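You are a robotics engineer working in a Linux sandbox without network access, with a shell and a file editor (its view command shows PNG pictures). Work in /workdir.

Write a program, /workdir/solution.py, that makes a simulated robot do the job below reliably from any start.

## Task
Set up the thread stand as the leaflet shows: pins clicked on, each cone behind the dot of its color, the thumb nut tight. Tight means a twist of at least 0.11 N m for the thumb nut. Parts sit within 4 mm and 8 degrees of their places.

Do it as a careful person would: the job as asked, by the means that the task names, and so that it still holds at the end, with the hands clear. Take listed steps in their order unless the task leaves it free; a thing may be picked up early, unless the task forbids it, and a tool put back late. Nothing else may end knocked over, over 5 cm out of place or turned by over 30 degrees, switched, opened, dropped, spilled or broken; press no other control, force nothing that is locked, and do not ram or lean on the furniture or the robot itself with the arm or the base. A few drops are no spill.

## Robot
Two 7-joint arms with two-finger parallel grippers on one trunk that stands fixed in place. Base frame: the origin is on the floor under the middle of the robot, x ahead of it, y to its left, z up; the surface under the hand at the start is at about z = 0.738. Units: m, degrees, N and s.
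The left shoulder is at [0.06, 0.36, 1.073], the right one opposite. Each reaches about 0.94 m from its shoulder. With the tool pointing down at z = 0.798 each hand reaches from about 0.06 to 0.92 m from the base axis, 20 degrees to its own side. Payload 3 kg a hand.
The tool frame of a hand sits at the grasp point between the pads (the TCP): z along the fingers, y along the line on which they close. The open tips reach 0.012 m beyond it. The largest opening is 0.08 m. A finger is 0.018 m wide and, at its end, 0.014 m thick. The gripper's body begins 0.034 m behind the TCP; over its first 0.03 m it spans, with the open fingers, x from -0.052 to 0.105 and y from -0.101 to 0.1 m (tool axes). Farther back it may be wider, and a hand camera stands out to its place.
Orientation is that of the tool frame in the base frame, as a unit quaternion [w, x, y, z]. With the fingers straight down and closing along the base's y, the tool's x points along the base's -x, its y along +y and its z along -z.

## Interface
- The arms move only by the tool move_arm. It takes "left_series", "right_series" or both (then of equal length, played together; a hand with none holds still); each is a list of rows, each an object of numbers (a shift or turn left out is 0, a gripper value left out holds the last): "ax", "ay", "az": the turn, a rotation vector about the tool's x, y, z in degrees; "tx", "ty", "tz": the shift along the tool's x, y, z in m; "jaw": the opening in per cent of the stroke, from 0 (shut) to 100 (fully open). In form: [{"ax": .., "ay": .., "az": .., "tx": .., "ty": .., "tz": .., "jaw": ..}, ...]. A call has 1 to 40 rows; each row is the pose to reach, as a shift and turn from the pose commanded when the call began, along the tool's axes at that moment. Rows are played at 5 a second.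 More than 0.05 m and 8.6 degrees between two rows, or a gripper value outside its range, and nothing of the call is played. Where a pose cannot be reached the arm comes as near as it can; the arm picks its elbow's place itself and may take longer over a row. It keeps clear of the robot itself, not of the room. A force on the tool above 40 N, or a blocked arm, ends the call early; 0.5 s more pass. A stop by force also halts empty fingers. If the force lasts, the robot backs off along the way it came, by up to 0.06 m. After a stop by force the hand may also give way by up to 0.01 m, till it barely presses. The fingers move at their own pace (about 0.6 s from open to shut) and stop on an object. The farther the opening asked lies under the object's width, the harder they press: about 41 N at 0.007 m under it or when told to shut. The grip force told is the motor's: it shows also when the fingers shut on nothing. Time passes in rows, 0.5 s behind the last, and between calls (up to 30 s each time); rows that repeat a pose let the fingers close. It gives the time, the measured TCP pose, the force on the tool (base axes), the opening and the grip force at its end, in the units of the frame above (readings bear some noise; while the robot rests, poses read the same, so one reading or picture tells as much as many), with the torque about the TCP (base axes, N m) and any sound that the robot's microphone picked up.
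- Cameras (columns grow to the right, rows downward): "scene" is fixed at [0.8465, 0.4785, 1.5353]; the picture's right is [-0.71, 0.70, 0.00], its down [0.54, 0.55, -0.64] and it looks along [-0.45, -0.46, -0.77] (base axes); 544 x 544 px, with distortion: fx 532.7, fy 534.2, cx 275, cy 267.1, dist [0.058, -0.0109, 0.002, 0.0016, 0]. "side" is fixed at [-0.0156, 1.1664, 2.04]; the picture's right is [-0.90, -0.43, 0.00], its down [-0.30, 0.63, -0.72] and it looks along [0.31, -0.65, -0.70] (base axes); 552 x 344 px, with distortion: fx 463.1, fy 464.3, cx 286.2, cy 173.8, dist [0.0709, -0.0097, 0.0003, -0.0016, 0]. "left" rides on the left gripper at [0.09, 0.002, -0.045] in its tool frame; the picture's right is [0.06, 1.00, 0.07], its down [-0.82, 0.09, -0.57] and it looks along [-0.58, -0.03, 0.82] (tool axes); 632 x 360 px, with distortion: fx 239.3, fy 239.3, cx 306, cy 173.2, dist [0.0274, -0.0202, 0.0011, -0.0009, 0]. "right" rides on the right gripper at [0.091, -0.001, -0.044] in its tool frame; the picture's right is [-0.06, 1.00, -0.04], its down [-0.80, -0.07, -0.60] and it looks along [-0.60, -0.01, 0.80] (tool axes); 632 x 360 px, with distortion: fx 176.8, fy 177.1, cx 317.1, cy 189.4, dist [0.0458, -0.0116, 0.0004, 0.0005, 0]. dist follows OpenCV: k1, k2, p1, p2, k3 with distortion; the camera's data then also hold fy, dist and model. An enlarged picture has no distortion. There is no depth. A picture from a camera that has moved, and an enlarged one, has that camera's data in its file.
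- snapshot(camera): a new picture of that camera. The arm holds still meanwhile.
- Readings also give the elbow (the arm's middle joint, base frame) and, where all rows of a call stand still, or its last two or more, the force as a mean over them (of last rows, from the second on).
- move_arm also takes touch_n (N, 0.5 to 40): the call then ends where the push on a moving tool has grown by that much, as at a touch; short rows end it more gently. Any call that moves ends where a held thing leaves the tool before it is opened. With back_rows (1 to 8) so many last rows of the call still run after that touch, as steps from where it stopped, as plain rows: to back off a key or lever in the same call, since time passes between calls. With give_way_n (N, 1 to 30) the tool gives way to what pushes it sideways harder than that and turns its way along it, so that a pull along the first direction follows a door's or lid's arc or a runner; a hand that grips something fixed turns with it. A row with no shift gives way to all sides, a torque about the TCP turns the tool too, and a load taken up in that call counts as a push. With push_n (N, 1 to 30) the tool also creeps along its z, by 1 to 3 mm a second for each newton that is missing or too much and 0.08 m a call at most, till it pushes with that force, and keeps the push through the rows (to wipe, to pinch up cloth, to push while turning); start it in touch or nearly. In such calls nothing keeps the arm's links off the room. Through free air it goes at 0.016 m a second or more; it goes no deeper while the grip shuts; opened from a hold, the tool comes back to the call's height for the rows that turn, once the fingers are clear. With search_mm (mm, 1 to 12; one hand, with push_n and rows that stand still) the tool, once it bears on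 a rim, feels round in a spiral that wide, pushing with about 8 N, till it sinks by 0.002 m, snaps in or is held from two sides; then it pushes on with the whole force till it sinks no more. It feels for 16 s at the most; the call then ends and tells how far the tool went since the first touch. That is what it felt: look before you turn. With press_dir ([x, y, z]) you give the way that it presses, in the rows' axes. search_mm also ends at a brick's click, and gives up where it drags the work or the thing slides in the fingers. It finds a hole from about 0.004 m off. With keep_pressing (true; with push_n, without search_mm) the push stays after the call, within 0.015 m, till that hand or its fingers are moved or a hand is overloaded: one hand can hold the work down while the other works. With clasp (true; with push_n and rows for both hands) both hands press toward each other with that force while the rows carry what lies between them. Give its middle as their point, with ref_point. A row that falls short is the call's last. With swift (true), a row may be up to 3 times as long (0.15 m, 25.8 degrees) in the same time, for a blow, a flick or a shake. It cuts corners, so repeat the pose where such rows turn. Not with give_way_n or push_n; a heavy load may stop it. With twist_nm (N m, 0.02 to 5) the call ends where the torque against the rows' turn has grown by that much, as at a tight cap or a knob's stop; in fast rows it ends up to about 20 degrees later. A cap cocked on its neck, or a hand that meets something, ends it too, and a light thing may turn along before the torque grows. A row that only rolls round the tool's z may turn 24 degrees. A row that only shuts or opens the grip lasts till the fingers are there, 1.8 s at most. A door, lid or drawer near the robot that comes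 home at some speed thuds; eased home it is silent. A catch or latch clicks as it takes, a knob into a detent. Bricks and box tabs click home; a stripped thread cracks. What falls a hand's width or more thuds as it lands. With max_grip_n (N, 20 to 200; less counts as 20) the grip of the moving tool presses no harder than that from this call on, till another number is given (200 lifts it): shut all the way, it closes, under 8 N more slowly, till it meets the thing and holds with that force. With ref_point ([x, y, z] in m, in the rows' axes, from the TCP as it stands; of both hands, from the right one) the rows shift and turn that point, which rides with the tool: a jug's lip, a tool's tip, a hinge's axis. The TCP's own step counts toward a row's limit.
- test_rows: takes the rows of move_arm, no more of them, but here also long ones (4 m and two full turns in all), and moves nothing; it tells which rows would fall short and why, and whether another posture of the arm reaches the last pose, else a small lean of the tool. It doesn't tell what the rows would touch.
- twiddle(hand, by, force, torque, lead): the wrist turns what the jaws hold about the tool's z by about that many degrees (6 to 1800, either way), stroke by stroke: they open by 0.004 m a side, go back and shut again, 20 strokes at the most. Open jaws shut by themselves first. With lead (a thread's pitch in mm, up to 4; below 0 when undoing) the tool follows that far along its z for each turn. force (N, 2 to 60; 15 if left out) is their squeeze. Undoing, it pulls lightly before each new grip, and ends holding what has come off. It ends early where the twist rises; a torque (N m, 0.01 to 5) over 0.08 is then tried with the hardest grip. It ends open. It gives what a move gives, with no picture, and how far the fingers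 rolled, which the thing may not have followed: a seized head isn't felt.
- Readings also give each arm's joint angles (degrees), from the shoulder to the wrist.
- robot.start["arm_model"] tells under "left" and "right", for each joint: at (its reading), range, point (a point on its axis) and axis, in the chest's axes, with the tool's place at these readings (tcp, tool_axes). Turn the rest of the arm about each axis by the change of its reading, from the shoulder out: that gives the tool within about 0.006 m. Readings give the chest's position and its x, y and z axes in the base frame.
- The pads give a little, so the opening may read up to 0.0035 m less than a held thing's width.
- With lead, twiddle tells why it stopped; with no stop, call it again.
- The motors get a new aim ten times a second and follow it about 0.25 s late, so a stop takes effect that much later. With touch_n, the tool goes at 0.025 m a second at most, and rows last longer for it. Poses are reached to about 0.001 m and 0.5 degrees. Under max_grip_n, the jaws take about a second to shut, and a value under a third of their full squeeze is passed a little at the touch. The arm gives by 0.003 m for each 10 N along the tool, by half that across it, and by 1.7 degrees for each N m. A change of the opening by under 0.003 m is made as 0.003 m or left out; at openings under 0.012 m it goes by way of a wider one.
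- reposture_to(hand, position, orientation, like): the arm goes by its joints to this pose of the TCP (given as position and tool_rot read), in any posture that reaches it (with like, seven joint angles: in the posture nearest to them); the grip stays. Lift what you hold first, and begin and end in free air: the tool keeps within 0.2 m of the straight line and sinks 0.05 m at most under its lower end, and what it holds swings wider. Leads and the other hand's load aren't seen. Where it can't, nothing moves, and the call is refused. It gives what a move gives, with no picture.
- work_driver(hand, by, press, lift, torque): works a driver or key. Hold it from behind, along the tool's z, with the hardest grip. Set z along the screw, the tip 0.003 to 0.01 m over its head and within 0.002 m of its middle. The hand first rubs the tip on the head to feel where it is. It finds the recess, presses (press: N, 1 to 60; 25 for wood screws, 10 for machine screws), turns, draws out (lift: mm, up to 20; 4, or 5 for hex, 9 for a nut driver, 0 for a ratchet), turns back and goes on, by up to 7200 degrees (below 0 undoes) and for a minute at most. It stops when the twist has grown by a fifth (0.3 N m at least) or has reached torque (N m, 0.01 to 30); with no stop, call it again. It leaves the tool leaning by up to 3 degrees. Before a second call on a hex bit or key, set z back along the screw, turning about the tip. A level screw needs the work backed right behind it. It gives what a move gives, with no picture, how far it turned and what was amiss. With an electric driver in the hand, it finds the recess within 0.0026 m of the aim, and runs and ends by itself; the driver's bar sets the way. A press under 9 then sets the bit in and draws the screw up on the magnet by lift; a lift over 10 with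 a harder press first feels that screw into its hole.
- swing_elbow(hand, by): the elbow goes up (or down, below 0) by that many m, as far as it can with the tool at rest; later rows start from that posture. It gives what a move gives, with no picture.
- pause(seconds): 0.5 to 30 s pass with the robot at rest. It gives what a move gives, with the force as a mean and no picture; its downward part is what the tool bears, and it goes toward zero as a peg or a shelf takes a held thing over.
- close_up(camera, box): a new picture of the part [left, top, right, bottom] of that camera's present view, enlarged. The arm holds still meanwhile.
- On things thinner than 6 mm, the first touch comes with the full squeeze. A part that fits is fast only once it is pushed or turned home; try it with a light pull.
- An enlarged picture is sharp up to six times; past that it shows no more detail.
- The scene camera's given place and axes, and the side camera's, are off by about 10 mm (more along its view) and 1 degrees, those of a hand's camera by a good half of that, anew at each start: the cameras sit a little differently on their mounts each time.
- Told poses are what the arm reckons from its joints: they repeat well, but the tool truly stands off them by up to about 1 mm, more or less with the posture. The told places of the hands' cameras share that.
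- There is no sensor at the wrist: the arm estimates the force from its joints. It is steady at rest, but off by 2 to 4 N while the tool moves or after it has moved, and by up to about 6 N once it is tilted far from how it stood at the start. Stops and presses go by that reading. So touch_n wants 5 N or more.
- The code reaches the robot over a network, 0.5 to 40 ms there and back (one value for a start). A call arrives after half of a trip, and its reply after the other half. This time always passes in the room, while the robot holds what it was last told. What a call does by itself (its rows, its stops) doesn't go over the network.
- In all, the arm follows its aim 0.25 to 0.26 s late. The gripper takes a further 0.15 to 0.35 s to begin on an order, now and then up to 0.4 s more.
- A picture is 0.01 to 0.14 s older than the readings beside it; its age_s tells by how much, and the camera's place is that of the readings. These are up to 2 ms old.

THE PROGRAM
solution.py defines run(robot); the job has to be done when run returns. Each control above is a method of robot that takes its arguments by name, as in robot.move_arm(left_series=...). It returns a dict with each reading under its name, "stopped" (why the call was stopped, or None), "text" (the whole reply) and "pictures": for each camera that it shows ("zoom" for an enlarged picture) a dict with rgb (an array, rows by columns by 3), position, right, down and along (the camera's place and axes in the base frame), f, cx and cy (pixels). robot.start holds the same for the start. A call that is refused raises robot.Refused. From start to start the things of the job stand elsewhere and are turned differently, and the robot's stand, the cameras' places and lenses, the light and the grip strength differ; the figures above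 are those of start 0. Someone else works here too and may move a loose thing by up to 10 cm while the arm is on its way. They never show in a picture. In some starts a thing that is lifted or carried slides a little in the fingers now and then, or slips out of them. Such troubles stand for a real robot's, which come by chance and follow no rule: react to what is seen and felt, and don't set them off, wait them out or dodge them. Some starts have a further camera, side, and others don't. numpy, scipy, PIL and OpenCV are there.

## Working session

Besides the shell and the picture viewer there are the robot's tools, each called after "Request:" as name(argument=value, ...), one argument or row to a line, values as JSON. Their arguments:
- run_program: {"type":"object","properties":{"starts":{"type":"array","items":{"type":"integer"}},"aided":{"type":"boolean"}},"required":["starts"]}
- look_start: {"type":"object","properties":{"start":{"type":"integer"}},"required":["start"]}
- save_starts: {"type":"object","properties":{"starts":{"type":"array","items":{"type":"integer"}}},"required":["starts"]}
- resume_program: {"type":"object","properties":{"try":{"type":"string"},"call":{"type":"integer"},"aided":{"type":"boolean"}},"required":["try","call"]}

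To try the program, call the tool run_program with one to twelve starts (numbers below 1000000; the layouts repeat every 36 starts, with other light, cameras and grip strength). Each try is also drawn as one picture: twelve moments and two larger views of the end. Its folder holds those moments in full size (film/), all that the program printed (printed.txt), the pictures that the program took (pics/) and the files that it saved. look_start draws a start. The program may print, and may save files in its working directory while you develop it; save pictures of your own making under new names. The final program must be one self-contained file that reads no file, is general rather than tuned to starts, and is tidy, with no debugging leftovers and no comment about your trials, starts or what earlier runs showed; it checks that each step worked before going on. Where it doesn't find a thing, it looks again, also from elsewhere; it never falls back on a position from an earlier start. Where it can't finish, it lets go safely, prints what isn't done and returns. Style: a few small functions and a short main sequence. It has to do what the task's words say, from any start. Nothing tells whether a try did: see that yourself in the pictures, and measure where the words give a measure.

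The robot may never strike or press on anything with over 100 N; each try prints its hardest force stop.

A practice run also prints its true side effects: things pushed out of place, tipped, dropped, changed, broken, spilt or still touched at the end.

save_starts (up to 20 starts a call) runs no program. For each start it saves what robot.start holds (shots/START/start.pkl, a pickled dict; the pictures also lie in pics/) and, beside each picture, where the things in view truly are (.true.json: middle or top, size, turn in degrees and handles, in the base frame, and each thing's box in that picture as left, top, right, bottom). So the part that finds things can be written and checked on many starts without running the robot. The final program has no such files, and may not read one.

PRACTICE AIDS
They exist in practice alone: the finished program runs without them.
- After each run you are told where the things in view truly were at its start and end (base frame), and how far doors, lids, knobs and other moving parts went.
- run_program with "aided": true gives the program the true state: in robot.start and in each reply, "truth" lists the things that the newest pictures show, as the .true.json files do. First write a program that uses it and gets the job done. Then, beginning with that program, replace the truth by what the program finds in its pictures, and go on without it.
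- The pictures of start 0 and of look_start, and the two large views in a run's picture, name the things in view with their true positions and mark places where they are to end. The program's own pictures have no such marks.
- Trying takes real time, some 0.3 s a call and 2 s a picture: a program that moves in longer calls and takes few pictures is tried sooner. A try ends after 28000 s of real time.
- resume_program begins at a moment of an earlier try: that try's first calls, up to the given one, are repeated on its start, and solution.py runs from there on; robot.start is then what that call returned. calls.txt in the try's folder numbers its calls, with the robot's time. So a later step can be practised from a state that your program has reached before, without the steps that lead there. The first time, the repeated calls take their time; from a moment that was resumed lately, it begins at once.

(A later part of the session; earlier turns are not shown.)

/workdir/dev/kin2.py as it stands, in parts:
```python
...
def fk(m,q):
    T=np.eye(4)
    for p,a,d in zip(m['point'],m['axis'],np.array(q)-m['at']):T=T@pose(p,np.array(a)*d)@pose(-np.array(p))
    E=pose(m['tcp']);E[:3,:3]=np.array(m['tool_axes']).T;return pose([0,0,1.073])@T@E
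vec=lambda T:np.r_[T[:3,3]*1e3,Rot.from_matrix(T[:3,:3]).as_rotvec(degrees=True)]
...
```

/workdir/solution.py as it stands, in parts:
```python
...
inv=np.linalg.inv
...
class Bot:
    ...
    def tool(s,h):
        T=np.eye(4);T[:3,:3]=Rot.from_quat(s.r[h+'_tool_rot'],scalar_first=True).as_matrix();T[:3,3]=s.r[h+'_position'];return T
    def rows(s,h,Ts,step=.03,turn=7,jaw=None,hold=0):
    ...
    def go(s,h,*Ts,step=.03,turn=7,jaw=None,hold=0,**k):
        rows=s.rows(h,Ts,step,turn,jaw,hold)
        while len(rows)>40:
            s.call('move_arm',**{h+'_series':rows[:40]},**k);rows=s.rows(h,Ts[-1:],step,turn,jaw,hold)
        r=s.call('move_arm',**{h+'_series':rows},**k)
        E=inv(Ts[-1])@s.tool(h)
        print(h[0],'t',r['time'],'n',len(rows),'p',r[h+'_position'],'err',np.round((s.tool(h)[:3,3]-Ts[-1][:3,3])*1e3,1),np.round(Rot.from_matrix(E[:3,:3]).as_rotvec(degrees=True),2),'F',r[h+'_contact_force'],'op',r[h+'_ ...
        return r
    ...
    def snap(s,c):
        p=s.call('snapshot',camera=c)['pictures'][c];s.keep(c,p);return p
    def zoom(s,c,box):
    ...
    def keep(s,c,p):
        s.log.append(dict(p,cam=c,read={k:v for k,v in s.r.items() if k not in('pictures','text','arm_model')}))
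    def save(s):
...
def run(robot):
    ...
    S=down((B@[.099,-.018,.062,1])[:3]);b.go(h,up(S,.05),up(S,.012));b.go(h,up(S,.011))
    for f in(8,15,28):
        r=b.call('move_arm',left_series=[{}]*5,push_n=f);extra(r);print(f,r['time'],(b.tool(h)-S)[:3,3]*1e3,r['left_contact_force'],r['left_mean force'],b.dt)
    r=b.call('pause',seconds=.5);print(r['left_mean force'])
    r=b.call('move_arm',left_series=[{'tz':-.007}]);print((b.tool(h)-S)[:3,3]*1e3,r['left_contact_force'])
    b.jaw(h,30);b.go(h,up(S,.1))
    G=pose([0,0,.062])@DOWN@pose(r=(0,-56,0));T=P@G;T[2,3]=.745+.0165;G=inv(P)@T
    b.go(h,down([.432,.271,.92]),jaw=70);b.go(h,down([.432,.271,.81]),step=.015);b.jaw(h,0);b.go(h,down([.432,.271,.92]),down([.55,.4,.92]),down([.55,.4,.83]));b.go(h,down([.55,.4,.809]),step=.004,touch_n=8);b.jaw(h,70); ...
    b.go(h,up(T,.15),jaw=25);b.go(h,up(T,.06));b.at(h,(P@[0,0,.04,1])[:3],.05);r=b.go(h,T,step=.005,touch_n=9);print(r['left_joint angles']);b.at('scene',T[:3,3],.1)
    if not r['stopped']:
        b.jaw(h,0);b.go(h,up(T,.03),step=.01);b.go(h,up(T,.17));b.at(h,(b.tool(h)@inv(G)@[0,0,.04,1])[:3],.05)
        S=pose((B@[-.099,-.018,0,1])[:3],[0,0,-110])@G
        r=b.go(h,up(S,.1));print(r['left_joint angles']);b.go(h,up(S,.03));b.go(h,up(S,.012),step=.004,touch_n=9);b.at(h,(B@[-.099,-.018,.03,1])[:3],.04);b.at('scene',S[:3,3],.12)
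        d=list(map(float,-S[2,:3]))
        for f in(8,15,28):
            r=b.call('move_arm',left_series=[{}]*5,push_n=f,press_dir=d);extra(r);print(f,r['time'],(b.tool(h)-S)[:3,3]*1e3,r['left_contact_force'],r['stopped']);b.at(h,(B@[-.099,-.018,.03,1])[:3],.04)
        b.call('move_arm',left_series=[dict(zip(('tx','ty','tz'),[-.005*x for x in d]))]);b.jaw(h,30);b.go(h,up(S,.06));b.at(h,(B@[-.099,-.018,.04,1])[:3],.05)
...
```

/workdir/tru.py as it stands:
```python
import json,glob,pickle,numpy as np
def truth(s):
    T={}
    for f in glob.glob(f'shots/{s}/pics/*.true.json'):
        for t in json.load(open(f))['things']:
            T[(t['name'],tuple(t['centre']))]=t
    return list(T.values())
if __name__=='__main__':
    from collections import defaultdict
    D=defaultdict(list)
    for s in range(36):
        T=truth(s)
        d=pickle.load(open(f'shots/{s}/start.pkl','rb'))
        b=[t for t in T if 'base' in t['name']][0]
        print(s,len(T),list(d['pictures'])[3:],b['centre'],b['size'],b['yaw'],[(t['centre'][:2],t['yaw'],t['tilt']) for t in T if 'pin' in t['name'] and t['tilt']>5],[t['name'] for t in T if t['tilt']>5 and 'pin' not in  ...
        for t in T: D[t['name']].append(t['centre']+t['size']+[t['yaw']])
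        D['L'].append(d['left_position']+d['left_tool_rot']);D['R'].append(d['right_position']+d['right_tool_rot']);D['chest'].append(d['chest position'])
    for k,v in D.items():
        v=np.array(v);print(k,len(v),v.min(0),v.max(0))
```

View /workdir/pics/m1.png

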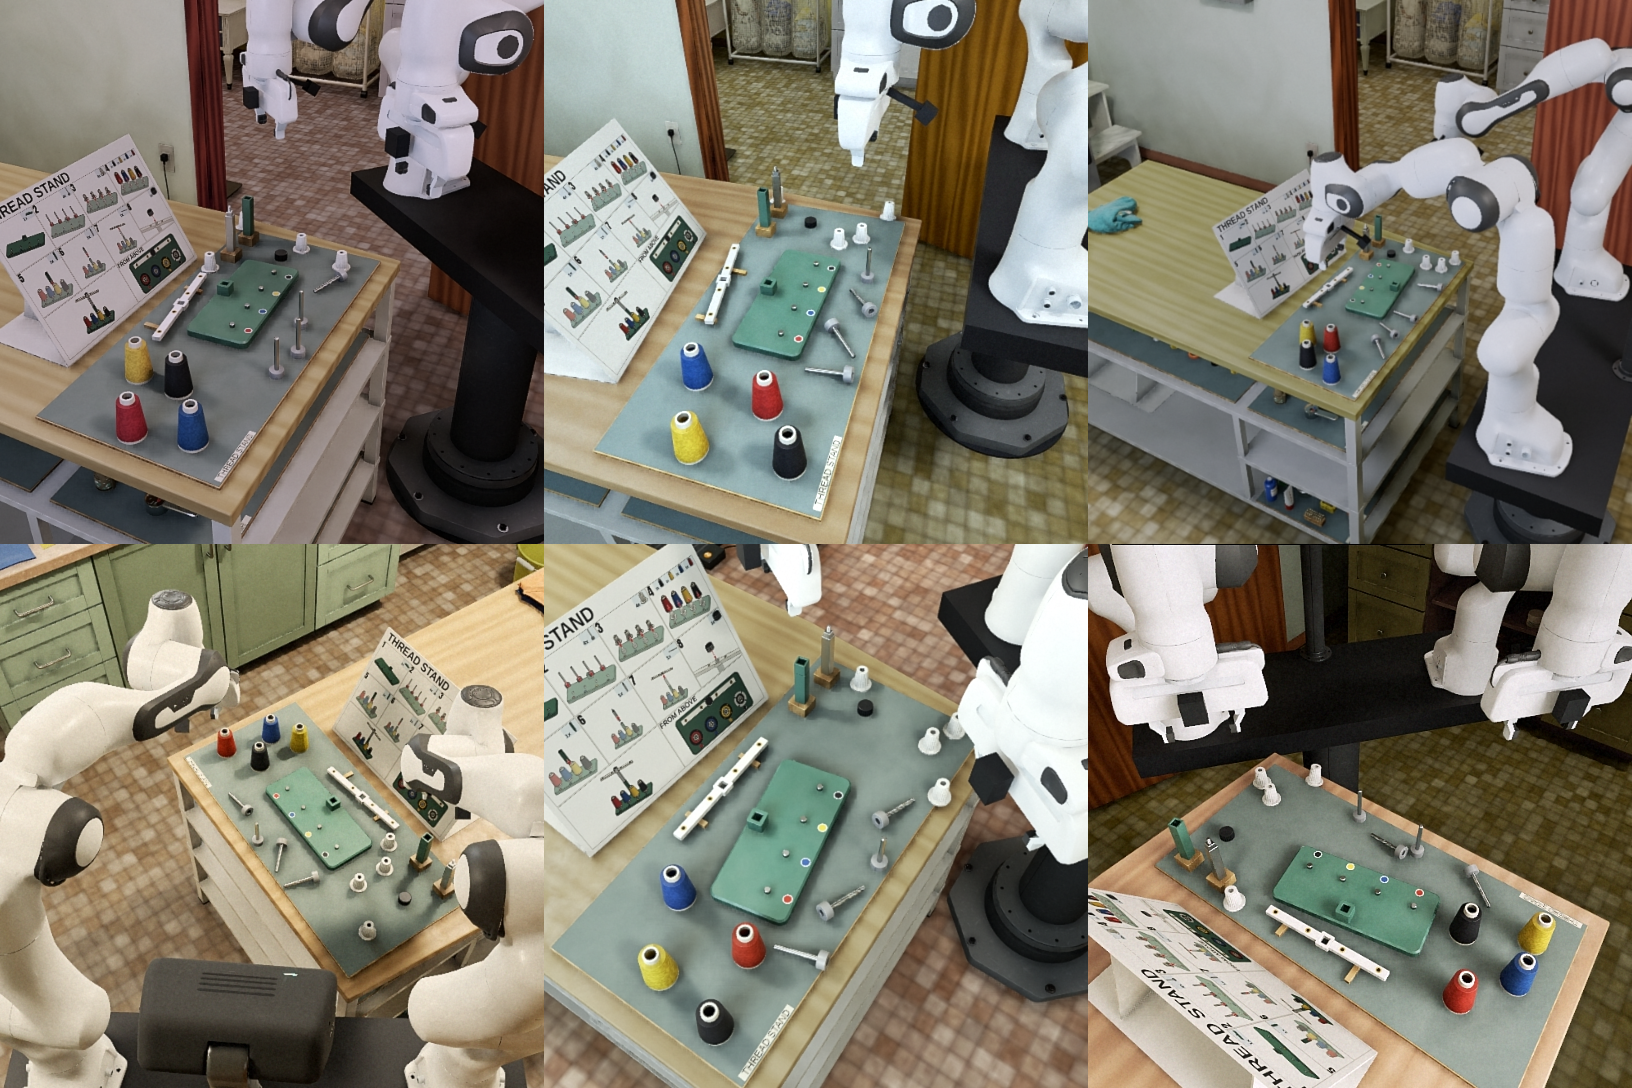

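```bash
mkdir -p /workdir/src && cd /workdir/src && cat > p1_shapes.py <<'E'
"""Sets up the thread stand: pins, holders, cones, masts, guide bar and thumb nut.

Every part is found by fitting the edges of its shape to pictures of the hand cameras.
Lengths are in mm, angles in degrees; a pose is a 4 x 4 matrix in the robot's base frame.
"""
from functools import cache
from itertools import product

import cv2
import numpy as np
from numpy.linalg import inv, norm
from scipy.optimize import least_squares, linear_sum_assignment
from scipy.spatial.transform import Rotation

X, Y, Z = np.eye(3)


class Trouble(Exception):
    """A step did not work."""


# ---------------------------------------------------------------- poses

def pose(shift=(0, 0, 0), turn=(0, 0, 0)):
    """The pose, or row of poses, with that shift and rotation vector."""
    shift, turn = np.broadcast_arrays(shift, turn)
    T = np.zeros(shift.shape[:-1] + (4, 4))
    T[..., :3, :3] = Rotation.from_rotvec(np.array(turn, float), degrees=True).as_matrix()
    T[..., :3, 3], T[..., 3, 3] = shift, 1
    return T


def frame(axes, metres):
    """The pose with these axes and this origin, as the robot tells them."""
    return pose(1000 * np.array(metres), rotvec(np.transpose(axes)))


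def rotvec(T):
    return Rotation.from_matrix(T[..., :3, :3]).as_rotvec(degrees=True)


def apply(T, points):
    return points @ T[:3, :3].T + T[:3, 3]


def raised(T, height):
    return pose(height * Z) @ T


def unit(vectors):
    return vectors / np.maximum(norm(vectors, axis=-1, keepdims=True), 1e-9)


def wrap(angle, period=360):
    return (angle + period / 2) % period - period / 2


def swing(a, b):
    """The rotation vector that takes direction a to direction b."""
    axis = np.cross(a, b)
    return unit(axis) * np.degrees(np.arctan2(norm(axis), a @ b))


DOWN = pose(turn=180 * Y)


# ---------------------------------------------------------------- shapes

def solid(z0, z1, r0, r1=None, core=(0, 0), at=(0, 0), rims=(1, 1)):
    """An upright frustum whose section is a rectangle of half sides `core`, grown by r."""
    return [*at, *core, z0, z1, r0, r0 if r1 is None else r1, *rims]


def box(z0, z1, half_x, half_y, r=1, **more):
    return solid(z0, z1, r, core=(half_x - r, half_y - r), **more)


def line(z, r, **more):
    """A closed line on a level face: a printed ring or the mouth of a hole."""
    return solid(z, z, r, rims=(1, 0), **more)


def gap(shape, points):
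    """The signed distance of points from a shape, which is an array of solids."""
    x, y, a, b, z0, z1, r0, r1 = shape[shape[:, 5] > shape[:, 4], :8].T
    dx, dy, z = abs(points[..., :1] - x) - a, abs(points[..., 1:2] - y) - b, points[..., 2:]

    def corner(u, v):
        return np.where((u > 0) & (v > 0), np.sqrt(u * u + v * v), np.maximum(u, v))

    side = corner(dx, dy) - r0 - (r1 - r0) * np.clip((z - z0) / (z1 - z0), 0, 1)
    return corner(side, np.maximum(z0 - z, z - z1)).min(-1)


def rings(shape, count=96):
    """The lower and upper rim of each solid, as polygons."""
    angles = (np.arange(count) + .5) * 2 * np.pi / count
    out, s = np.c_[np.cos(angles), np.sin(angles)], shape[:, None, None]
    level = s[..., :2] + np.sign(out) * s[..., 2:4] + out * shape[:, 6:8, None, None]
    return np.concatenate([level, shape[:, 4:6, None, None].repeat(count, 2)], -1)


def outline(shape, eye, count):
    """Evenly spread points and tangents on the rims and silhouettes, as seen from eye."""
    here = rings(shape)
    ahead, low, high, rims = np.roll(here, -1, 2), here[:, 0], here[:, 1], shape[:, 8:] > 0
    facing = (np.cross(ahead[:, 0] - low, high - low) * (eye - low)).sum(-1) > 0
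    sides = facing != np.roll(facing, 1, 1)
    starts = np.r_[here[rims].reshape(-1, 3), low[sides]]
    ends = np.r_[ahead[rims].reshape(-1, 3), high[sides]]
    run = np.cumsum(norm(ends - starts, axis=1))
    marks = (np.arange(count) + .5) * run[-1] / count
    k = np.searchsorted(run, marks)
    tangents = unit(ends - starts)[k]
    return ends[k] - tangents * (run[k] - marks)[:, None], tangents


def skin(shape, step):
    """Points on the surface, about a step apart."""
    corners = rings(shape).reshape(-1, 3)
    spans = [slice(a - 1, b + step, step) for a, b in zip(corners.min(0), corners.max(0))]
    points = np.mgrid[spans].reshape(3, -1).T
    points = points[abs(gap(shape, points) - step / 2) <= step / 2]
    away = gap(shape, points)[:, None]
    return points - away * unit(gap(shape, points[:, None] + .01 * np.eye(3)) - away)


class Kind:
    """A sort of thing. Its z axis points up where it is mounted.

    turns: in how many ways round it fits; rests: the tilts at which it may lie;
    grips: (x, z, width) of the places to hold it by.
    """

    def __init__(self, name, solids, turns=24, rests=(0,), grips=()):
        self.name, self.shape = name, np.array(solids, float)
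        self.turns, self.rests, self.grips = turns, rests, grips
        self.corners = rings(self.shape, 16).reshape(-1, 3)
        self.middle = (self.corners.min(0) + self.corners.max(0)) / 2
        self.radius = norm(self.corners - self.middle, axis=1).max()
        self.skin = skin(self.shape, 5 + self.radius / 25)


class Thing:
    def __init__(self, kind, T=None):
        self.kind, self.T = kind, T
        self.colour = self.seat = None

    @property
    def middle(self):
        return apply(self.T, self.kind.middle)


STUDS = [(x, -18) for x in (-99, -33, 33, 99)]
DOTS = [(x, -50) for x, _ in STUDS]
SOCKET = (0, 44)
PLATE = 18

BASE = Kind('base', [
    box(-16, -3, 137, 62, 14), solid(-3, 0, 14, 11, core=(123, 48), rims=(0, 1)),
    box(0, 22, 13, 13, 3, at=SOCKET), line(22, 1, core=(6.5, 6.5), at=SOCKET),
    *[line(0, r, at=dot) for dot in DOTS for r in (5.9, 7.5)],
    *[solid(0, 6.9, 5, at=stud) for stud in STUDS],
    *[solid(6.9, 8, 5, 3.9, at=stud, rims=(0, 1)) for stud in STUDS]], turns=1)
PIN = Kind('pin', [solid(0, 13, 13), solid(13, 78.5, 4), solid(78.5, 80, 4, 2.5, rims=(0, 1))],
           rests=(0, 97), grips=[(0, 62, 8), (0, 70, 8), (0, 52, 8)])
HOLDER = Kind('holder', [solid(0, 3.5, 18.8), solid(3.5, 38, 13.3, 10.2), line(38, 4.5)],
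              rests=(0, 15, 104), grips=[(0, 32, 22)])
CONE = Kind('cone', [solid(0, 2, 23, rims=(1, 0)), solid(2, 68, 24.2, 17.5), solid(68, 77, 10.8),
                     line(77, 7.6)], rests=(0, 96), grips=[(0, 60, 37)])
LOWER = Kind('lower mast', [box(0, 20, 6, 6), box(20, 110, 10, 10, 2), line(110, 1, core=(6.5, 6.5))],
             turns=4, rests=(0, 90), grips=[(0, 92, 20)])
UPPER = Kind('upper mast', [box(0, 20, 6, 6), box(20, 104, 8.5, 8.5, 1.5), box(104, 112, 6, 6),
                            solid(112, 125, 3)], turns=4, rests=(0, 90), grips=[(0, 96, 17)])
BAR = Kind('guide bar', [
    *[box(1, 8.3, 52.5, 8, 1.5, at=(x, 0)) for x in (-62.5, 62.5)],
    box(0, 9.5, 12, 12, 2), line(9.5, .5, core=(6.5, 6.5)),
    *[line(8.3, r, at=(x, 0)) for x, _ in STUDS for r in (3, 5)]],
    turns=2, grips=[(0, 5, 24)] + [(x, 5, 16) for x in (-50, 50, -84, 84)])
NUT = Kind('thumb nut', [solid(0, 15.5, 13.8), solid(15.5, 16.5, 13.8, 12.8, rims=(0, 1))],
           grips=[(0, 15, 27)])
BLOCK = Kind('block', [box(-1, 19, 18, 18, 1.5)], turns=4)
LEAFLET = Kind('leaflet', [box(0, 297, 1.5, 210)], turns=1, rests=(32,))


@cache
def hand(opening):
    """The gripper with its camera and wrist, in the tool frame."""
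    fingers = [box(z0, z1, half_x, half_y, at=(0, side * (opening / 2 + out)))
               for side in (-1, 1)
               for z0, z1, half_x, half_y, out in ((-8, 12, 9, 7, 7), (-20, -8, 10, 11, 13), (-34, -20, 11, 12, 20))]
    return np.array(fingers + [
        solid(-93, -34, 16, 12, core=(10, 91)), box(-88, -42, 18, 23, at=(-37, 0)),
        box(-89, -47, 21, 19, at=(90, 0)), box(-100, -65, 30, 10, at=(50, 0)),
        solid(-260, -90, 50), box(-148, -107, 30, 30, 15, at=(0, 65))])


E
cat > p2_vision.py <<'E'
# ---------------------------------------------------------------- seeing

class View:
    """An enlarged picture, the pose of its camera, and the hand that stands before it."""

    def __init__(self, picture, camera, own_hand):
        self.rgb = cv2.GaussianBlur(picture['rgb'], (0, 0), .7)
        self.lens = np.array([[picture['f'], 0, picture['cx']], [0, picture['f'], picture['cy']], Z])
        self.camera, self.own_hand = camera, own_hand

    def pixels(self, points):
        seen = apply(self.lens @ inv(self.camera)[:3], points)
        return (seen[..., :2] / np.maximum(seen[..., 2:], 1)).astype('f4')

    def shades(self, points):
        """The logarithm of the colour at a grid of points."""
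        rgb = cv2.remap(self.rgb, self.pixels(points), None, cv2.INTER_LINEAR, borderMode=cv2.BORDER_REPLICATE)
        return np.log(rgb + np.float32(40))

    def shows(self, points, bodies):
        """Which points lie in the picture, hidden by none of the (pose, shape) bodies."""
        pixels = self.pixels(points)
        inside = ((pixels > 3) & (pixels < np.array(self.rgb.shape[1::-1]) - 4)).all(1)
        inside[inside] = in_sight(points[inside], self.camera[:3, 3], [self.own_hand, *bodies])
        return inside


def in_sight(points, eye, bodies):
    """Which points have a free line to the eye."""
    free = np.ones(len(points), bool)
    shares = np.r_[np.geomspace(.002, .1, 12), np.arange(.13, .9, .03)]
    rays = points[:, None] + (eye - points)[:, None] * shares[:, None]
    for T, shape in bodies:
        local, corners = apply(inv(T), rays), rings(shape, 16).reshape(-1, 3)
        near = ((local > corners.min(0)) & (local < corners.max(0))).all(-1)
        free[np.nonzero(near)[0][gap(shape, local[near]) < -.1]] = False
    return free


def edges(view, thing, bodies, reach):
    """The thing's visible outline: points, normals, and offsets and strengths of edges beside them."""
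    eye = view.camera[:3, 3]
    points, tangents = outline(thing.kind.shape, apply(inv(thing.T), eye), int(100 + 3 * thing.kind.radius))
    points, tangents = apply(thing.T, points), tangents @ thing.T[:3, :3].T
    seen = view.shows(points, [(thing.T, thing.kind.shape), *bodies])
    if not seen.any():
        return None
    points, rays = points[seen], unit(eye - points[seen])
    normals = unit(np.cross(tangents[seen], rays))
    step = max(np.median((points - eye) @ view.camera[:3, 2]) / view.lens[0, 0], reach / 25)
    count = int(reach / step) + 4
    offsets = step * np.arange(-count, count + 1)
    grid = points[:, None] + normals[:, None] * offsets[:, None]
    a, b, c = (view.shades(grid + k * step * np.cross(normals, rays)[:, None]) for k in (-1.5, 0, 1.5))
    mean = (a + b + c) / 3
    across, along = norm(mean[:, 2:] - mean[:, :-2], axis=2), norm(c - a, axis=2)[:, 2:-2]
    before, peak, after = across[:, :-2], across[:, 1:-1], across[:, 2:]
    strength = (peak > before) * (peak >= after) * (along < .7 * peak) * peak ** 2 / (peak ** 2 + .07 ** 2)
    place = offsets[2:-2] + step * np.clip((after - before) / np.maximum(2 * peak - before - after, 1e-6), -1, 1) / 2
    best = np.argsort(-strength, 1)[:, :5]
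    return points, normals, np.take_along_axis(place, best, 1), np.take_along_axis(strength, best, 1)


def settle(slopes, offsets, strength, starts, home, spread, blurs):
    """From each start, slides the outline onto the edges; gives the best motion and its support."""
    motions, stiffness = starts, len(slopes) / 200 / spread ** 2
    for blur in blurs:
        pull = strength * np.exp(-.5 * ((offsets - (motions @ slopes.T)[..., None]) / blur) ** 2)
        aims, weights = offsets[np.arange(len(slopes)), pull.argmax(2)], pull.max(2)
        weighted = slopes.T * weights[:, None]
        motions = np.linalg.solve(weighted @ slopes + np.diag(stiffness),
                                  weighted @ aims[..., None] + (stiffness * home)[:, None])[..., 0]
    best = (weights.mean(1) - .003 * (((motions - home) / spread) ** 2).sum(1)).argmax()
    return motions[best], weights[best].mean()


def fit(thing, views, bodies, spread, blur=.5, about=None):
    """Moves the thing to where the views show it; gives the share of its outline that was found.

    spread: how far it may be off, as shifts and turns in the frame `about` (level, if left out).
    """
    about = pose(thing.middle) if about is None else about
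    spread, moved, dice = np.array(spread, float), np.zeros(6), np.random.default_rng(0)
    for share, tries in ((1, 12), (.4, 6), (.1, 1)):
        reach = 3 * blur + 2.5 * share * spread[:3].max()
        found = [e for e in (edges(view, thing, bodies, reach) for view in views) if e]
        if sum(len(e[0]) for e in found) < 20:
            return 0
        points, normals, offsets, strength = map(np.concatenate, zip(*found))
        normals = normals @ about[:3, :3]
        slopes = np.c_[normals, np.radians(np.cross(apply(inv(about), points), normals))]
        starts = np.r_[np.zeros((1, 6)), dice.normal(size=(tries - 1, 6)) * spread * share]
        motion, support = settle(slopes, offsets, strength, starts, -moved, spread, np.geomspace(reach / 3, blur, 8))
        thing.T = about @ pose(motion[:3], motion[3:]) @ inv(about) @ thing.T
        moved += motion
    return support


E
cat > p3_arm.py <<'E'
# ---------------------------------------------------------------- the arms

def camera_pose(picture):
    return frame([picture[axis] for axis in ('right', 'down', 'along')], picture['position'])


def between(poses, step):
    """The poses after the first, filled up to steps that are short enough for a row."""
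    path = []
    for a, b in zip(poses, poses[1:]):
        change = inv(a) @ b
        count = int(max(norm(change[:3, 3]) / step, norm(rotvec(change)) / 7.5)) + 1
        shares = np.arange(1, count + 1)[:, None] / count
        path += list(a @ pose(shares * change[:3, 3], shares * rotvec(change)))
    return path


class Arm:
    """One arm: its readings, its reach, its moves and its camera."""

    def __init__(self, robot, side):
        start, model = robot.start, robot.start['arm_model'][side]
        self.robot, self.side, self.lens = robot, side, start['pictures'][side]
        self.rest, self.limits = np.array(model['at']), np.transpose(model['range'])
        self.axes, self.pivots = np.array(model['axis']), 1000 * np.array(model['point'])
        self.chest = frame(start['chest axes'], start['chest position'])
        self.tcp = frame(model['tool_axes'], model['tcp'])
        self.shoulder = apply(self.chest, self.pivots[0])
        self.home = pose(self.shoulder, 35 * np.sign(self.shoulder[1]) * Z) @ pose([350, 0, 20]) @ DOWN
        self.load = self.grip = None
        self.read(start)
        self.mount = self.told_mount = inv(self.T) @ camera_pose(self.lens)

    def read(self, reply):
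        w, *xyz = reply[self.side + '_tool_rot']
        self.T = frame(Rotation.from_quat([*xyz, w]).as_matrix().T, reply[self.side + '_position'])
        self.joints = np.array(reply[self.side + '_joint angles'])
        self.force = np.array(reply[self.side + '_contact_force'])
        self.opening = 1000 * reply[self.side + '_opening']
        if self.load:
            self.load.T = self.T @ inv(self.grip)
        return reply

    def chain(self, joints):
        """For rows of joint angles: the tool's poses, the joints' axes and their pivots."""
        T, axes, pivots = np.tile(self.chest, (len(joints), 1, 1)), [], []
        for axis, pivot, turn in zip(self.axes, self.pivots, (joints - self.rest).T):
            T = T @ pose(pivot, turn[:, None] * axis)
            axes.append(T[:, :3, :3] @ axis)
            pivots.append(T[:, :3, 3])
            T = T @ pose(-pivot)
        return T @ self.tcp, np.stack(axes, 1), np.stack(pivots, 1)

    def solve(self, goals):
        """Joint angles for each pose, and how awkward they are (inf: out of reach)."""
        goals, (low, high) = np.array(goals), self.limits
        joints, centre = np.tile(self.rest, (len(goals), 1)), (low[6] + high[6]) / 2
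        for turn in range(40):
            T, axes, pivots = self.chain(joints)
            miss = np.c_[(goals - T)[:, :3, 3] / 5, rotvec(goals @ inv(T))]
            J = np.concatenate([np.radians(np.cross(axes, T[:, None, :3, 3] - pivots)) / 5, axes], 2)
            J[:, :6] *= turn > 0
            step = (J @ np.linalg.solve(J.swapaxes(1, 2) @ J + .002 * np.eye(6), miss[..., None]))[..., 0]
            joints += step / np.maximum(abs(step[:, :6]).max(1, keepdims=True) / 15, 1)
            joints[:, 6] = centre + wrap(joints[:, 6] - centre)
            joints[:, :6] = np.clip(joints, low + 6, high - 6)[:, :6]
            joints[:, 3] = np.maximum(joints[:, 3], STRETCHED)
        room = np.minimum(np.minimum(joints - low, high - joints).min(1), joints[:, 3] - STRETCHED + 6)
        return joints, np.where((norm(miss, axis=1) < .2) & (room > 5), 30 / np.maximum(room, 5), np.inf)

    def series(self, path):
        """The argument of move_arm that leads along these poses."""
        changes = inv(self.T) @ np.array(path)
        rows = np.c_[changes[:, :3, 3] / 1000, rotvec(changes)].tolist()
        return {self.side + '_series': [dict(zip(('tx', 'ty', 'tz', 'ax', 'ay', 'az'), row)) for row in rows]}

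    def can_follow(self, poses):
        return 'fall short' not in self.robot.test_rows(**self.series(poses))['text']

    def move(self, *poses, step=35, **options):
        """Goes straight from pose to pose; tells whether nothing stopped it."""
        path = between([self.T, *poses], step) + [poses[-1]] * 2
        for first in range(0, len(path), 40):
            if self.read(self.robot.move_arm(**self.series(path[first:first + 40]), **options))['stopped']:
                return False
        return True

    def jaws(self, opening):
        self.read(self.robot.move_arm(**{self.side + '_series': [{'jaw': float(opening / .8)}]}))

    def picture(self, aim, half):
        """An enlarged picture; its middle and half height are given as tangents of the view angle."""
        size = np.array(self.lens['rgb'].shape[1::-1])
        half = size * np.clip(self.lens['f'] * half / size[1], 1 / 12, 1 / 2)
        middle = np.clip(self.lens['f'] * np.array(aim) + [self.lens['cx'], self.lens['cy']], half, size - half)
        reply = self.robot.close_up(camera=self.side, box=np.r_[middle - half, middle + half].tolist())
        self.T = camera_pose(reply['pictures']['zoom']) @ inv(self.told_mount)
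        return View(reply['pictures']['zoom'], self.T @ self.mount, (self.T, hand(round(self.opening))[:7]))

    def look(self, points):
        """A picture that takes in these points."""
        seen = apply(inv(self.T @ self.mount), points)
        seen = np.clip(seen[:, :2] / np.maximum(seen[:, 2:], 1), [-1.2, -.7], [1.2, .7])
        return self.picture((seen.min(0) + seen.max(0)) / 2, (np.ptp(seen, axis=0) / [3.5, 2]).max() + .05)

    def look_around(self):
        return [self.picture(aim, .315) for aim in product((-.55, .55), (-.31, .31))]


STRETCHED = 29
E
cat > p4_bench.py <<'E'
# ---------------------------------------------------------------- the bench

class Bench:
    """The arms and all that is known to stand on the table."""

    def __init__(self, robot):
        self.arms = [Arm(robot, side) for side in ('left', 'right')]
        self.ceiling = self.arms[0].T[2, 3]
        self.floor = self.ceiling - 330
        self.things = []

    def known(self, *but):
        return [thing for thing in self.things if thing.T is not None and thing not in but]

    def bodies(self, *but):
        return [(thing.T, thing.kind.shape) for thing in self.known(*but)]

    def cloud(self, *but):
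        return np.concatenate([np.zeros((1, 3))] + [apply(thing.T, thing.kind.skin) for thing in self.known(*but)])


def clearance(shape, T, cloud):
    """How far a shape at that pose keeps from the points, up to 20 mm."""
    local, corners = apply(inv(T), cloud), rings(shape, 16).reshape(-1, 3)
    near = ((local > corners.min(0) - 20) & (local < corners.max(0) + 20)).all(1)
    return gap(shape, local[near]).min(initial=20)


def crossing(arm, goal):
    """Poses from the tool's to the goal; the wrist turns the way round that its joint allows."""
    lean = swing(arm.T[:3, 2], goal[:3, 2])
    wrist = (arm.solve([goal])[0][0, 6] - arm.joints[6]) * (arm.axes[6] @ arm.tcp[:3, 2])
    roll = wrist + wrap(rotvec(inv(pose(turn=lean) @ arm.T) @ goal)[2] - wrist)
    shift = (goal - arm.T)[:3, 3]
    shares = np.linspace(0, 1, int(max(norm(shift) / 33, np.hypot(norm(lean), roll) / 7.3)) + 2)[:, None]
    return pose(arm.T[:3, 3] + shares * shift, shares * lean) @ pose(turn=rotvec(arm.T)) @ pose(turn=shares * roll * Z)


def travel(bench, arm, goal, *then):
    """Brings the hand to the goal over all that is in the way, in a posture that can go on to `then`."""
    for other in bench.arms:
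        if other is not arm and goal is not arm.home and norm(other.T - other.home) > 20:
            travel(bench, other, other.home)
    path, cloud = crossing(arm, goal), bench.cloud(arm.load)
    parts = [(hand(round(arm.opening)), np.eye(4))] + ([(arm.load.kind.shape, inv(arm.grip))] if arm.load else [])
    while any(clearance(shape, T @ held, cloud) < 10 for T in between(path, 15)[:-1] for shape, held in parts):
        path[:, 2, 3] = np.maximum(path[:, 2, 3], path[:, 2, 3].min() + 20)
    if not arm.can_follow([*path[::3], path[-1], goal, *then]):
        print('reposture')
        path = np.array([raised(T, max(bench.ceiling + 30 - T[2, 3], 0)) for T in (arm.T, goal)])
        arm.move(path[0])
        x, y, z, w = Rotation.from_matrix(goal[:3, :3]).as_quat().tolist()
        arm.read(arm.robot.reposture_to(hand=arm.side, position=(path[1, :3, 3] / 1000).tolist(),
                                        orientation=[w, x, y, z], like=arm.solve(path[1:])[0][0].tolist()))
        path = path[1:]
    if not arm.move(*path, goal) or norm(arm.T - goal) > 15:
        raise Trouble(f'the {arm.side} hand was stopped on its way')


def viewpoints(bench, arm, point, count, slant):
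    """High, unlike poses in which the hand's camera faces the point, as far as may be within that slant."""
    poses = np.array([pose(turn=yaw * Z) @ DOWN @ pose(turn=[roll, pitch, 0]) for yaw, pitch, roll
                      in product(range(0, 360, 30), (-10, 5, 20, 35), (-20, 0, 20))])
    cameras = poses @ arm.mount
    steep = -cameras[:, 2, 2]
    distance = (bench.ceiling + cameras[:, 2, 3].clip(30) - point[2]) / steep
    poses[:, :3, 3] = point - cameras[:, :3, 3] - cameras[:, :3, 2] * distance[:, None]
    joints, strain = arm.solve(poses)
    usable = np.flatnonzero(strain < 1.5)
    usable = usable[np.argsort(-steep[usable])]
    usable = usable[:max(4 * count, (steep[usable] > np.cos(np.radians(slant))).sum())]
    traits, chosen = (cameras[:, :3, :3] * [.3, .3, 1]).reshape(-1, 9), list(usable[:1])
    while len(chosen) < min(count, len(usable)):
        chosen.append(usable[norm(traits[usable, None] - traits[chosen], axis=2).min(1).argmax()])
    return poses[sorted(chosen, key=lambda k: joints[k, 6])]


E
cat > wrap.py <<'E'


# ---- development wrapper
import builtins as _b, pickle as _pk, time as _t, traceback as _tb
cv2.setNumThreads(1)
np.set_printoptions(suppress=True, precision=2, linewidth=200)
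_log = open('log.txt', 'w'); _now = [0, 0]; _VIEWS = open('views.pkl', 'wb'); _nv = [0]
def log(*a): _b.print(f'[{_now[0]:.0f}|c{_now[1]}|v{_nv[0]}]', *a, file=_log, flush=True)
def print(*a): log('PRINT', *a); _b.print(*a)
class _Robot:
    def __init__(s, r): s._r = r; s.start = r.start; s.Refused = r.Refused; s.truth = r.start.get('truth')
    def __getattr__(s, n):
        def f(**k):
            r = getattr(s._r, n)(**k); _now[0] = r.get('time', _now[0]); _now[1] += 1
            if r.get('truth') is not None: s.truth = r['truth']
            e = [l for l in r['text'].split('\n') if l.startswith(('heard',))]
            if r.get('stopped') or e: log(n, 'STOP' if r.get('stopped') else '', str(r.get('stopped') or '')[:160], e or '')
            if n == 'test_rows' and 'fall short' in r['text']: log('short', r['text'][-260:])
            if n == 'twiddle': log([l for l in r['text'].split('\n') if not l.startswith(('time', 'left', 'right', 'chest', 'stops so'))])
            return r
        return f
_pic = Arm.picture
def _picture(s, aim, half):
    v = _pic(s, aim, half); v.n = _nv[0]; _nv[0] += 1
    _pk.dump(dict(jpg=cv2.imencode('.jpg', v.rgb, [cv2.IMWRITE_JPEG_QUALITY, 98, cv2.IMWRITE_JPEG_SAMPLING_FACTOR, 0x111111])[1], lens=v.lens, camera=v.camera, own_hand=v.own_hand, side=s.side, time=_now[0], truth=s.robot.truth, opening=s.opening), _VIEWS); _VIEWS.flush()
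    return v
Arm.picture = _picture
_run = run
def run(robot):
    _pk.dump(robot.start, open('start.pkl', 'wb'))
    try: _run(_Robot(robot))
    except Exception: print(_tb.format_exc()[-900:])
    log('cpu', round(_t.process_time()))
E
cat > gather.py <<'E'
def run(robot):
    bench = Bench(robot)
    b = [t for t in robot.truth if 'base' in t['name']][0]
    base = Thing(BASE, pose(np.array(b['centre']) * 1000 - 2 * Z, b['yaw'] * Z))
    for arm in bench.arms:
        for T in viewpoints(bench, arm, np.array([580, .55 * arm.shoulder[1], bench.floor]), 1, 0):
            travel(bench, arm, pose([480, .55 * arm.shoulder[1], bench.ceiling + 120]) @ DOWN @ pose(turn=15 * Y))
            log('first', arm.side); arm.picture((0, 0), .7)
        for T in viewpoints(bench, arm, base.middle, 7, 40):
            travel(bench, arm, T); log('cal', arm.side, arm.joints, arm.solve([T])[0][0].round()); arm.look(apply(base.T, BASE.corners))
    for x in (-280, -90, 90, 280)[::1 if base.T[1, 0] > 0 else -1]:
        point = apply(base.T, np.array([x, 0, -PLATE]))
        arm = min(bench.arms, key=lambda a: norm(a.shoulder - point))
        for T in viewpoints(bench, arm, point, 2, 27):
            travel(bench, arm, T); log('survey', arm.side, arm.joints, arm.solve([T])[0][0].round()); arm.look_around()
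E
cat > ../build.sh <<'E'
#!/bin/bash
# usage: build.sh [extra files…]  → solution.py ; lib.py holds the parts alone
cd /workdir/src; cat p[0-9]_*.py > lib.py; cat lib.py "$@" > ../solution.py; python -m py_compile ../solution.py
E
chmod +x ../build.sh; ../build.sh gather.py wrap.py; python - <<'E'
import time,pickle,sys
t=time.time()
from lib import *
print(time.time()-t,[(k.name,len(k.skin)) for k in(BASE,PIN,HOLDER,CONE,LOWER,UPPER,BAR,NUT,LEAFLET)])
np.set_printoptions(suppress=True,precision=1,linewidth=200)
class R: start=pickle.load(open('../shots/0/start.pkl','rb'))
b=Bench(R)
for a in b.arms:
    print(a.solve([a.home]))
    for P in([466,98,763],[720,300,763],[600,530,763]):
        t=time.time();V=viewpoints(b,a,np.array(P),7,40);print(a.side,P,len(V),time.time()-t)
        if P[0]==466 and len(V):print(np.c_[V[:,:3,3],(V@a.mount)[:,:3,3],a.solve(V)[0]])
a=b.arms[0]
for tilt in(0,30,45,55):
    d=np.arange(780,920,2);G=[pose([60+x,360,820],180*Z)@DOWN@pose(turn=tilt*Y) for x in d];print(tilt,d[np.isfinite(a.solve(G)[1])].max())
E
```

```text
0.3600587844848633 [('base', 790), ('pin', 149), ('holder', 183), ('cone', 330), ('lower mast', 206), ('upper mast', 195), ('guide bar', 210), ('thumb nut', 118), ('leaflet', 1217)]
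(array([[ -9.3, -40. , -22.5, 149.6, -15.3,  68.9,  13.7]]), array([1.2]))
left [466, 98, 763] 7 0.030991554260253906
[[ 601.6  198.9 1073.   687.2  213.1 1124.1   11.3   -1.2    0.9  122.7   23.8   51.6 -181.7]
 [ 526.8  -76.  1073.   591.3 -135.8 1122.2   20.9   19.4   32.1   96.1  -32.1   73.1 -147.2]
 [ 430.    68.  1073.   472.6   89.4 1161.8    6.   -21.    39.9  141.   -27.4   49.   -87.9]
 [ 590.   121.8 1073.   588.5  177.1 1157.2   16.9   37.3   13.5   63.9   -9.1  120.1  -31. ]
 [ 405.2  272.  1073.   340.7  331.8 1122.2    9.7  -26.4   -3.3  143.9   15.3   75.7  -28.7]
 [ 399.   -57.1 1073.   332.  -112.3 1124.1   21.9   12.7   31.1  101.3   -3.9   88.3   84.3]
 [ 567.4  141.2 1073.   588.6   93.2 1159.    12.     7.9   -0.9  111.    38.7   79.2   87.3]]
left [720, 300, 763] 7 0.030529022216796875
left [600, 530, 763] 7 0.030388832092285156
(array([[ -9.7, -39.9, -22.2, 149.6, -15.1,  68.8,  13.5]]), array([1.2]))
right [466, 98, 763] 7 0.03043055534362793
[[ 360.   248.  1073.   343.3  335.7 1121.3   37.8   19.3   33.1   99.5  -33.2   56.1 -184.6]
 [ 617.9  -16.6 1073.   705.7  -32.3 1121.7   18.3   11.9   11.1  107.5   17.2   47.8 -161.3]
 [ 436.5   76.7 1073.   479.8  102.3 1161.2   12.5   -7.    36.   136.9  -24.3   17.  -139.2]
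 [ 572.   -52.  1073.   588.7 -139.7 1121.3   20.2   22.1   10.9   86.1    1.8   92.   -59.2]
 [ 352.3   68.6 1073.   358.    13.1 1157.8   25.5   -1.9   42.4  123.5  -41.4   70.5  -33.3]
 [ 277.1  121.3 1073.   193.3   91.  1121.7   35.2    8.1   36.7  107.8  -16.2   83.6   46.8]
 [ 499.2   83.1 1073.   455.4  107.8 1161.2   23.    22.2   15.2   90.7   26.6   83.    61. ]]
right [720, 300, 763] 7 0.030733823776245117
right [600, 530, 763] 7 0.03064560890197754
0 804
30 888
45 906
55 908
```

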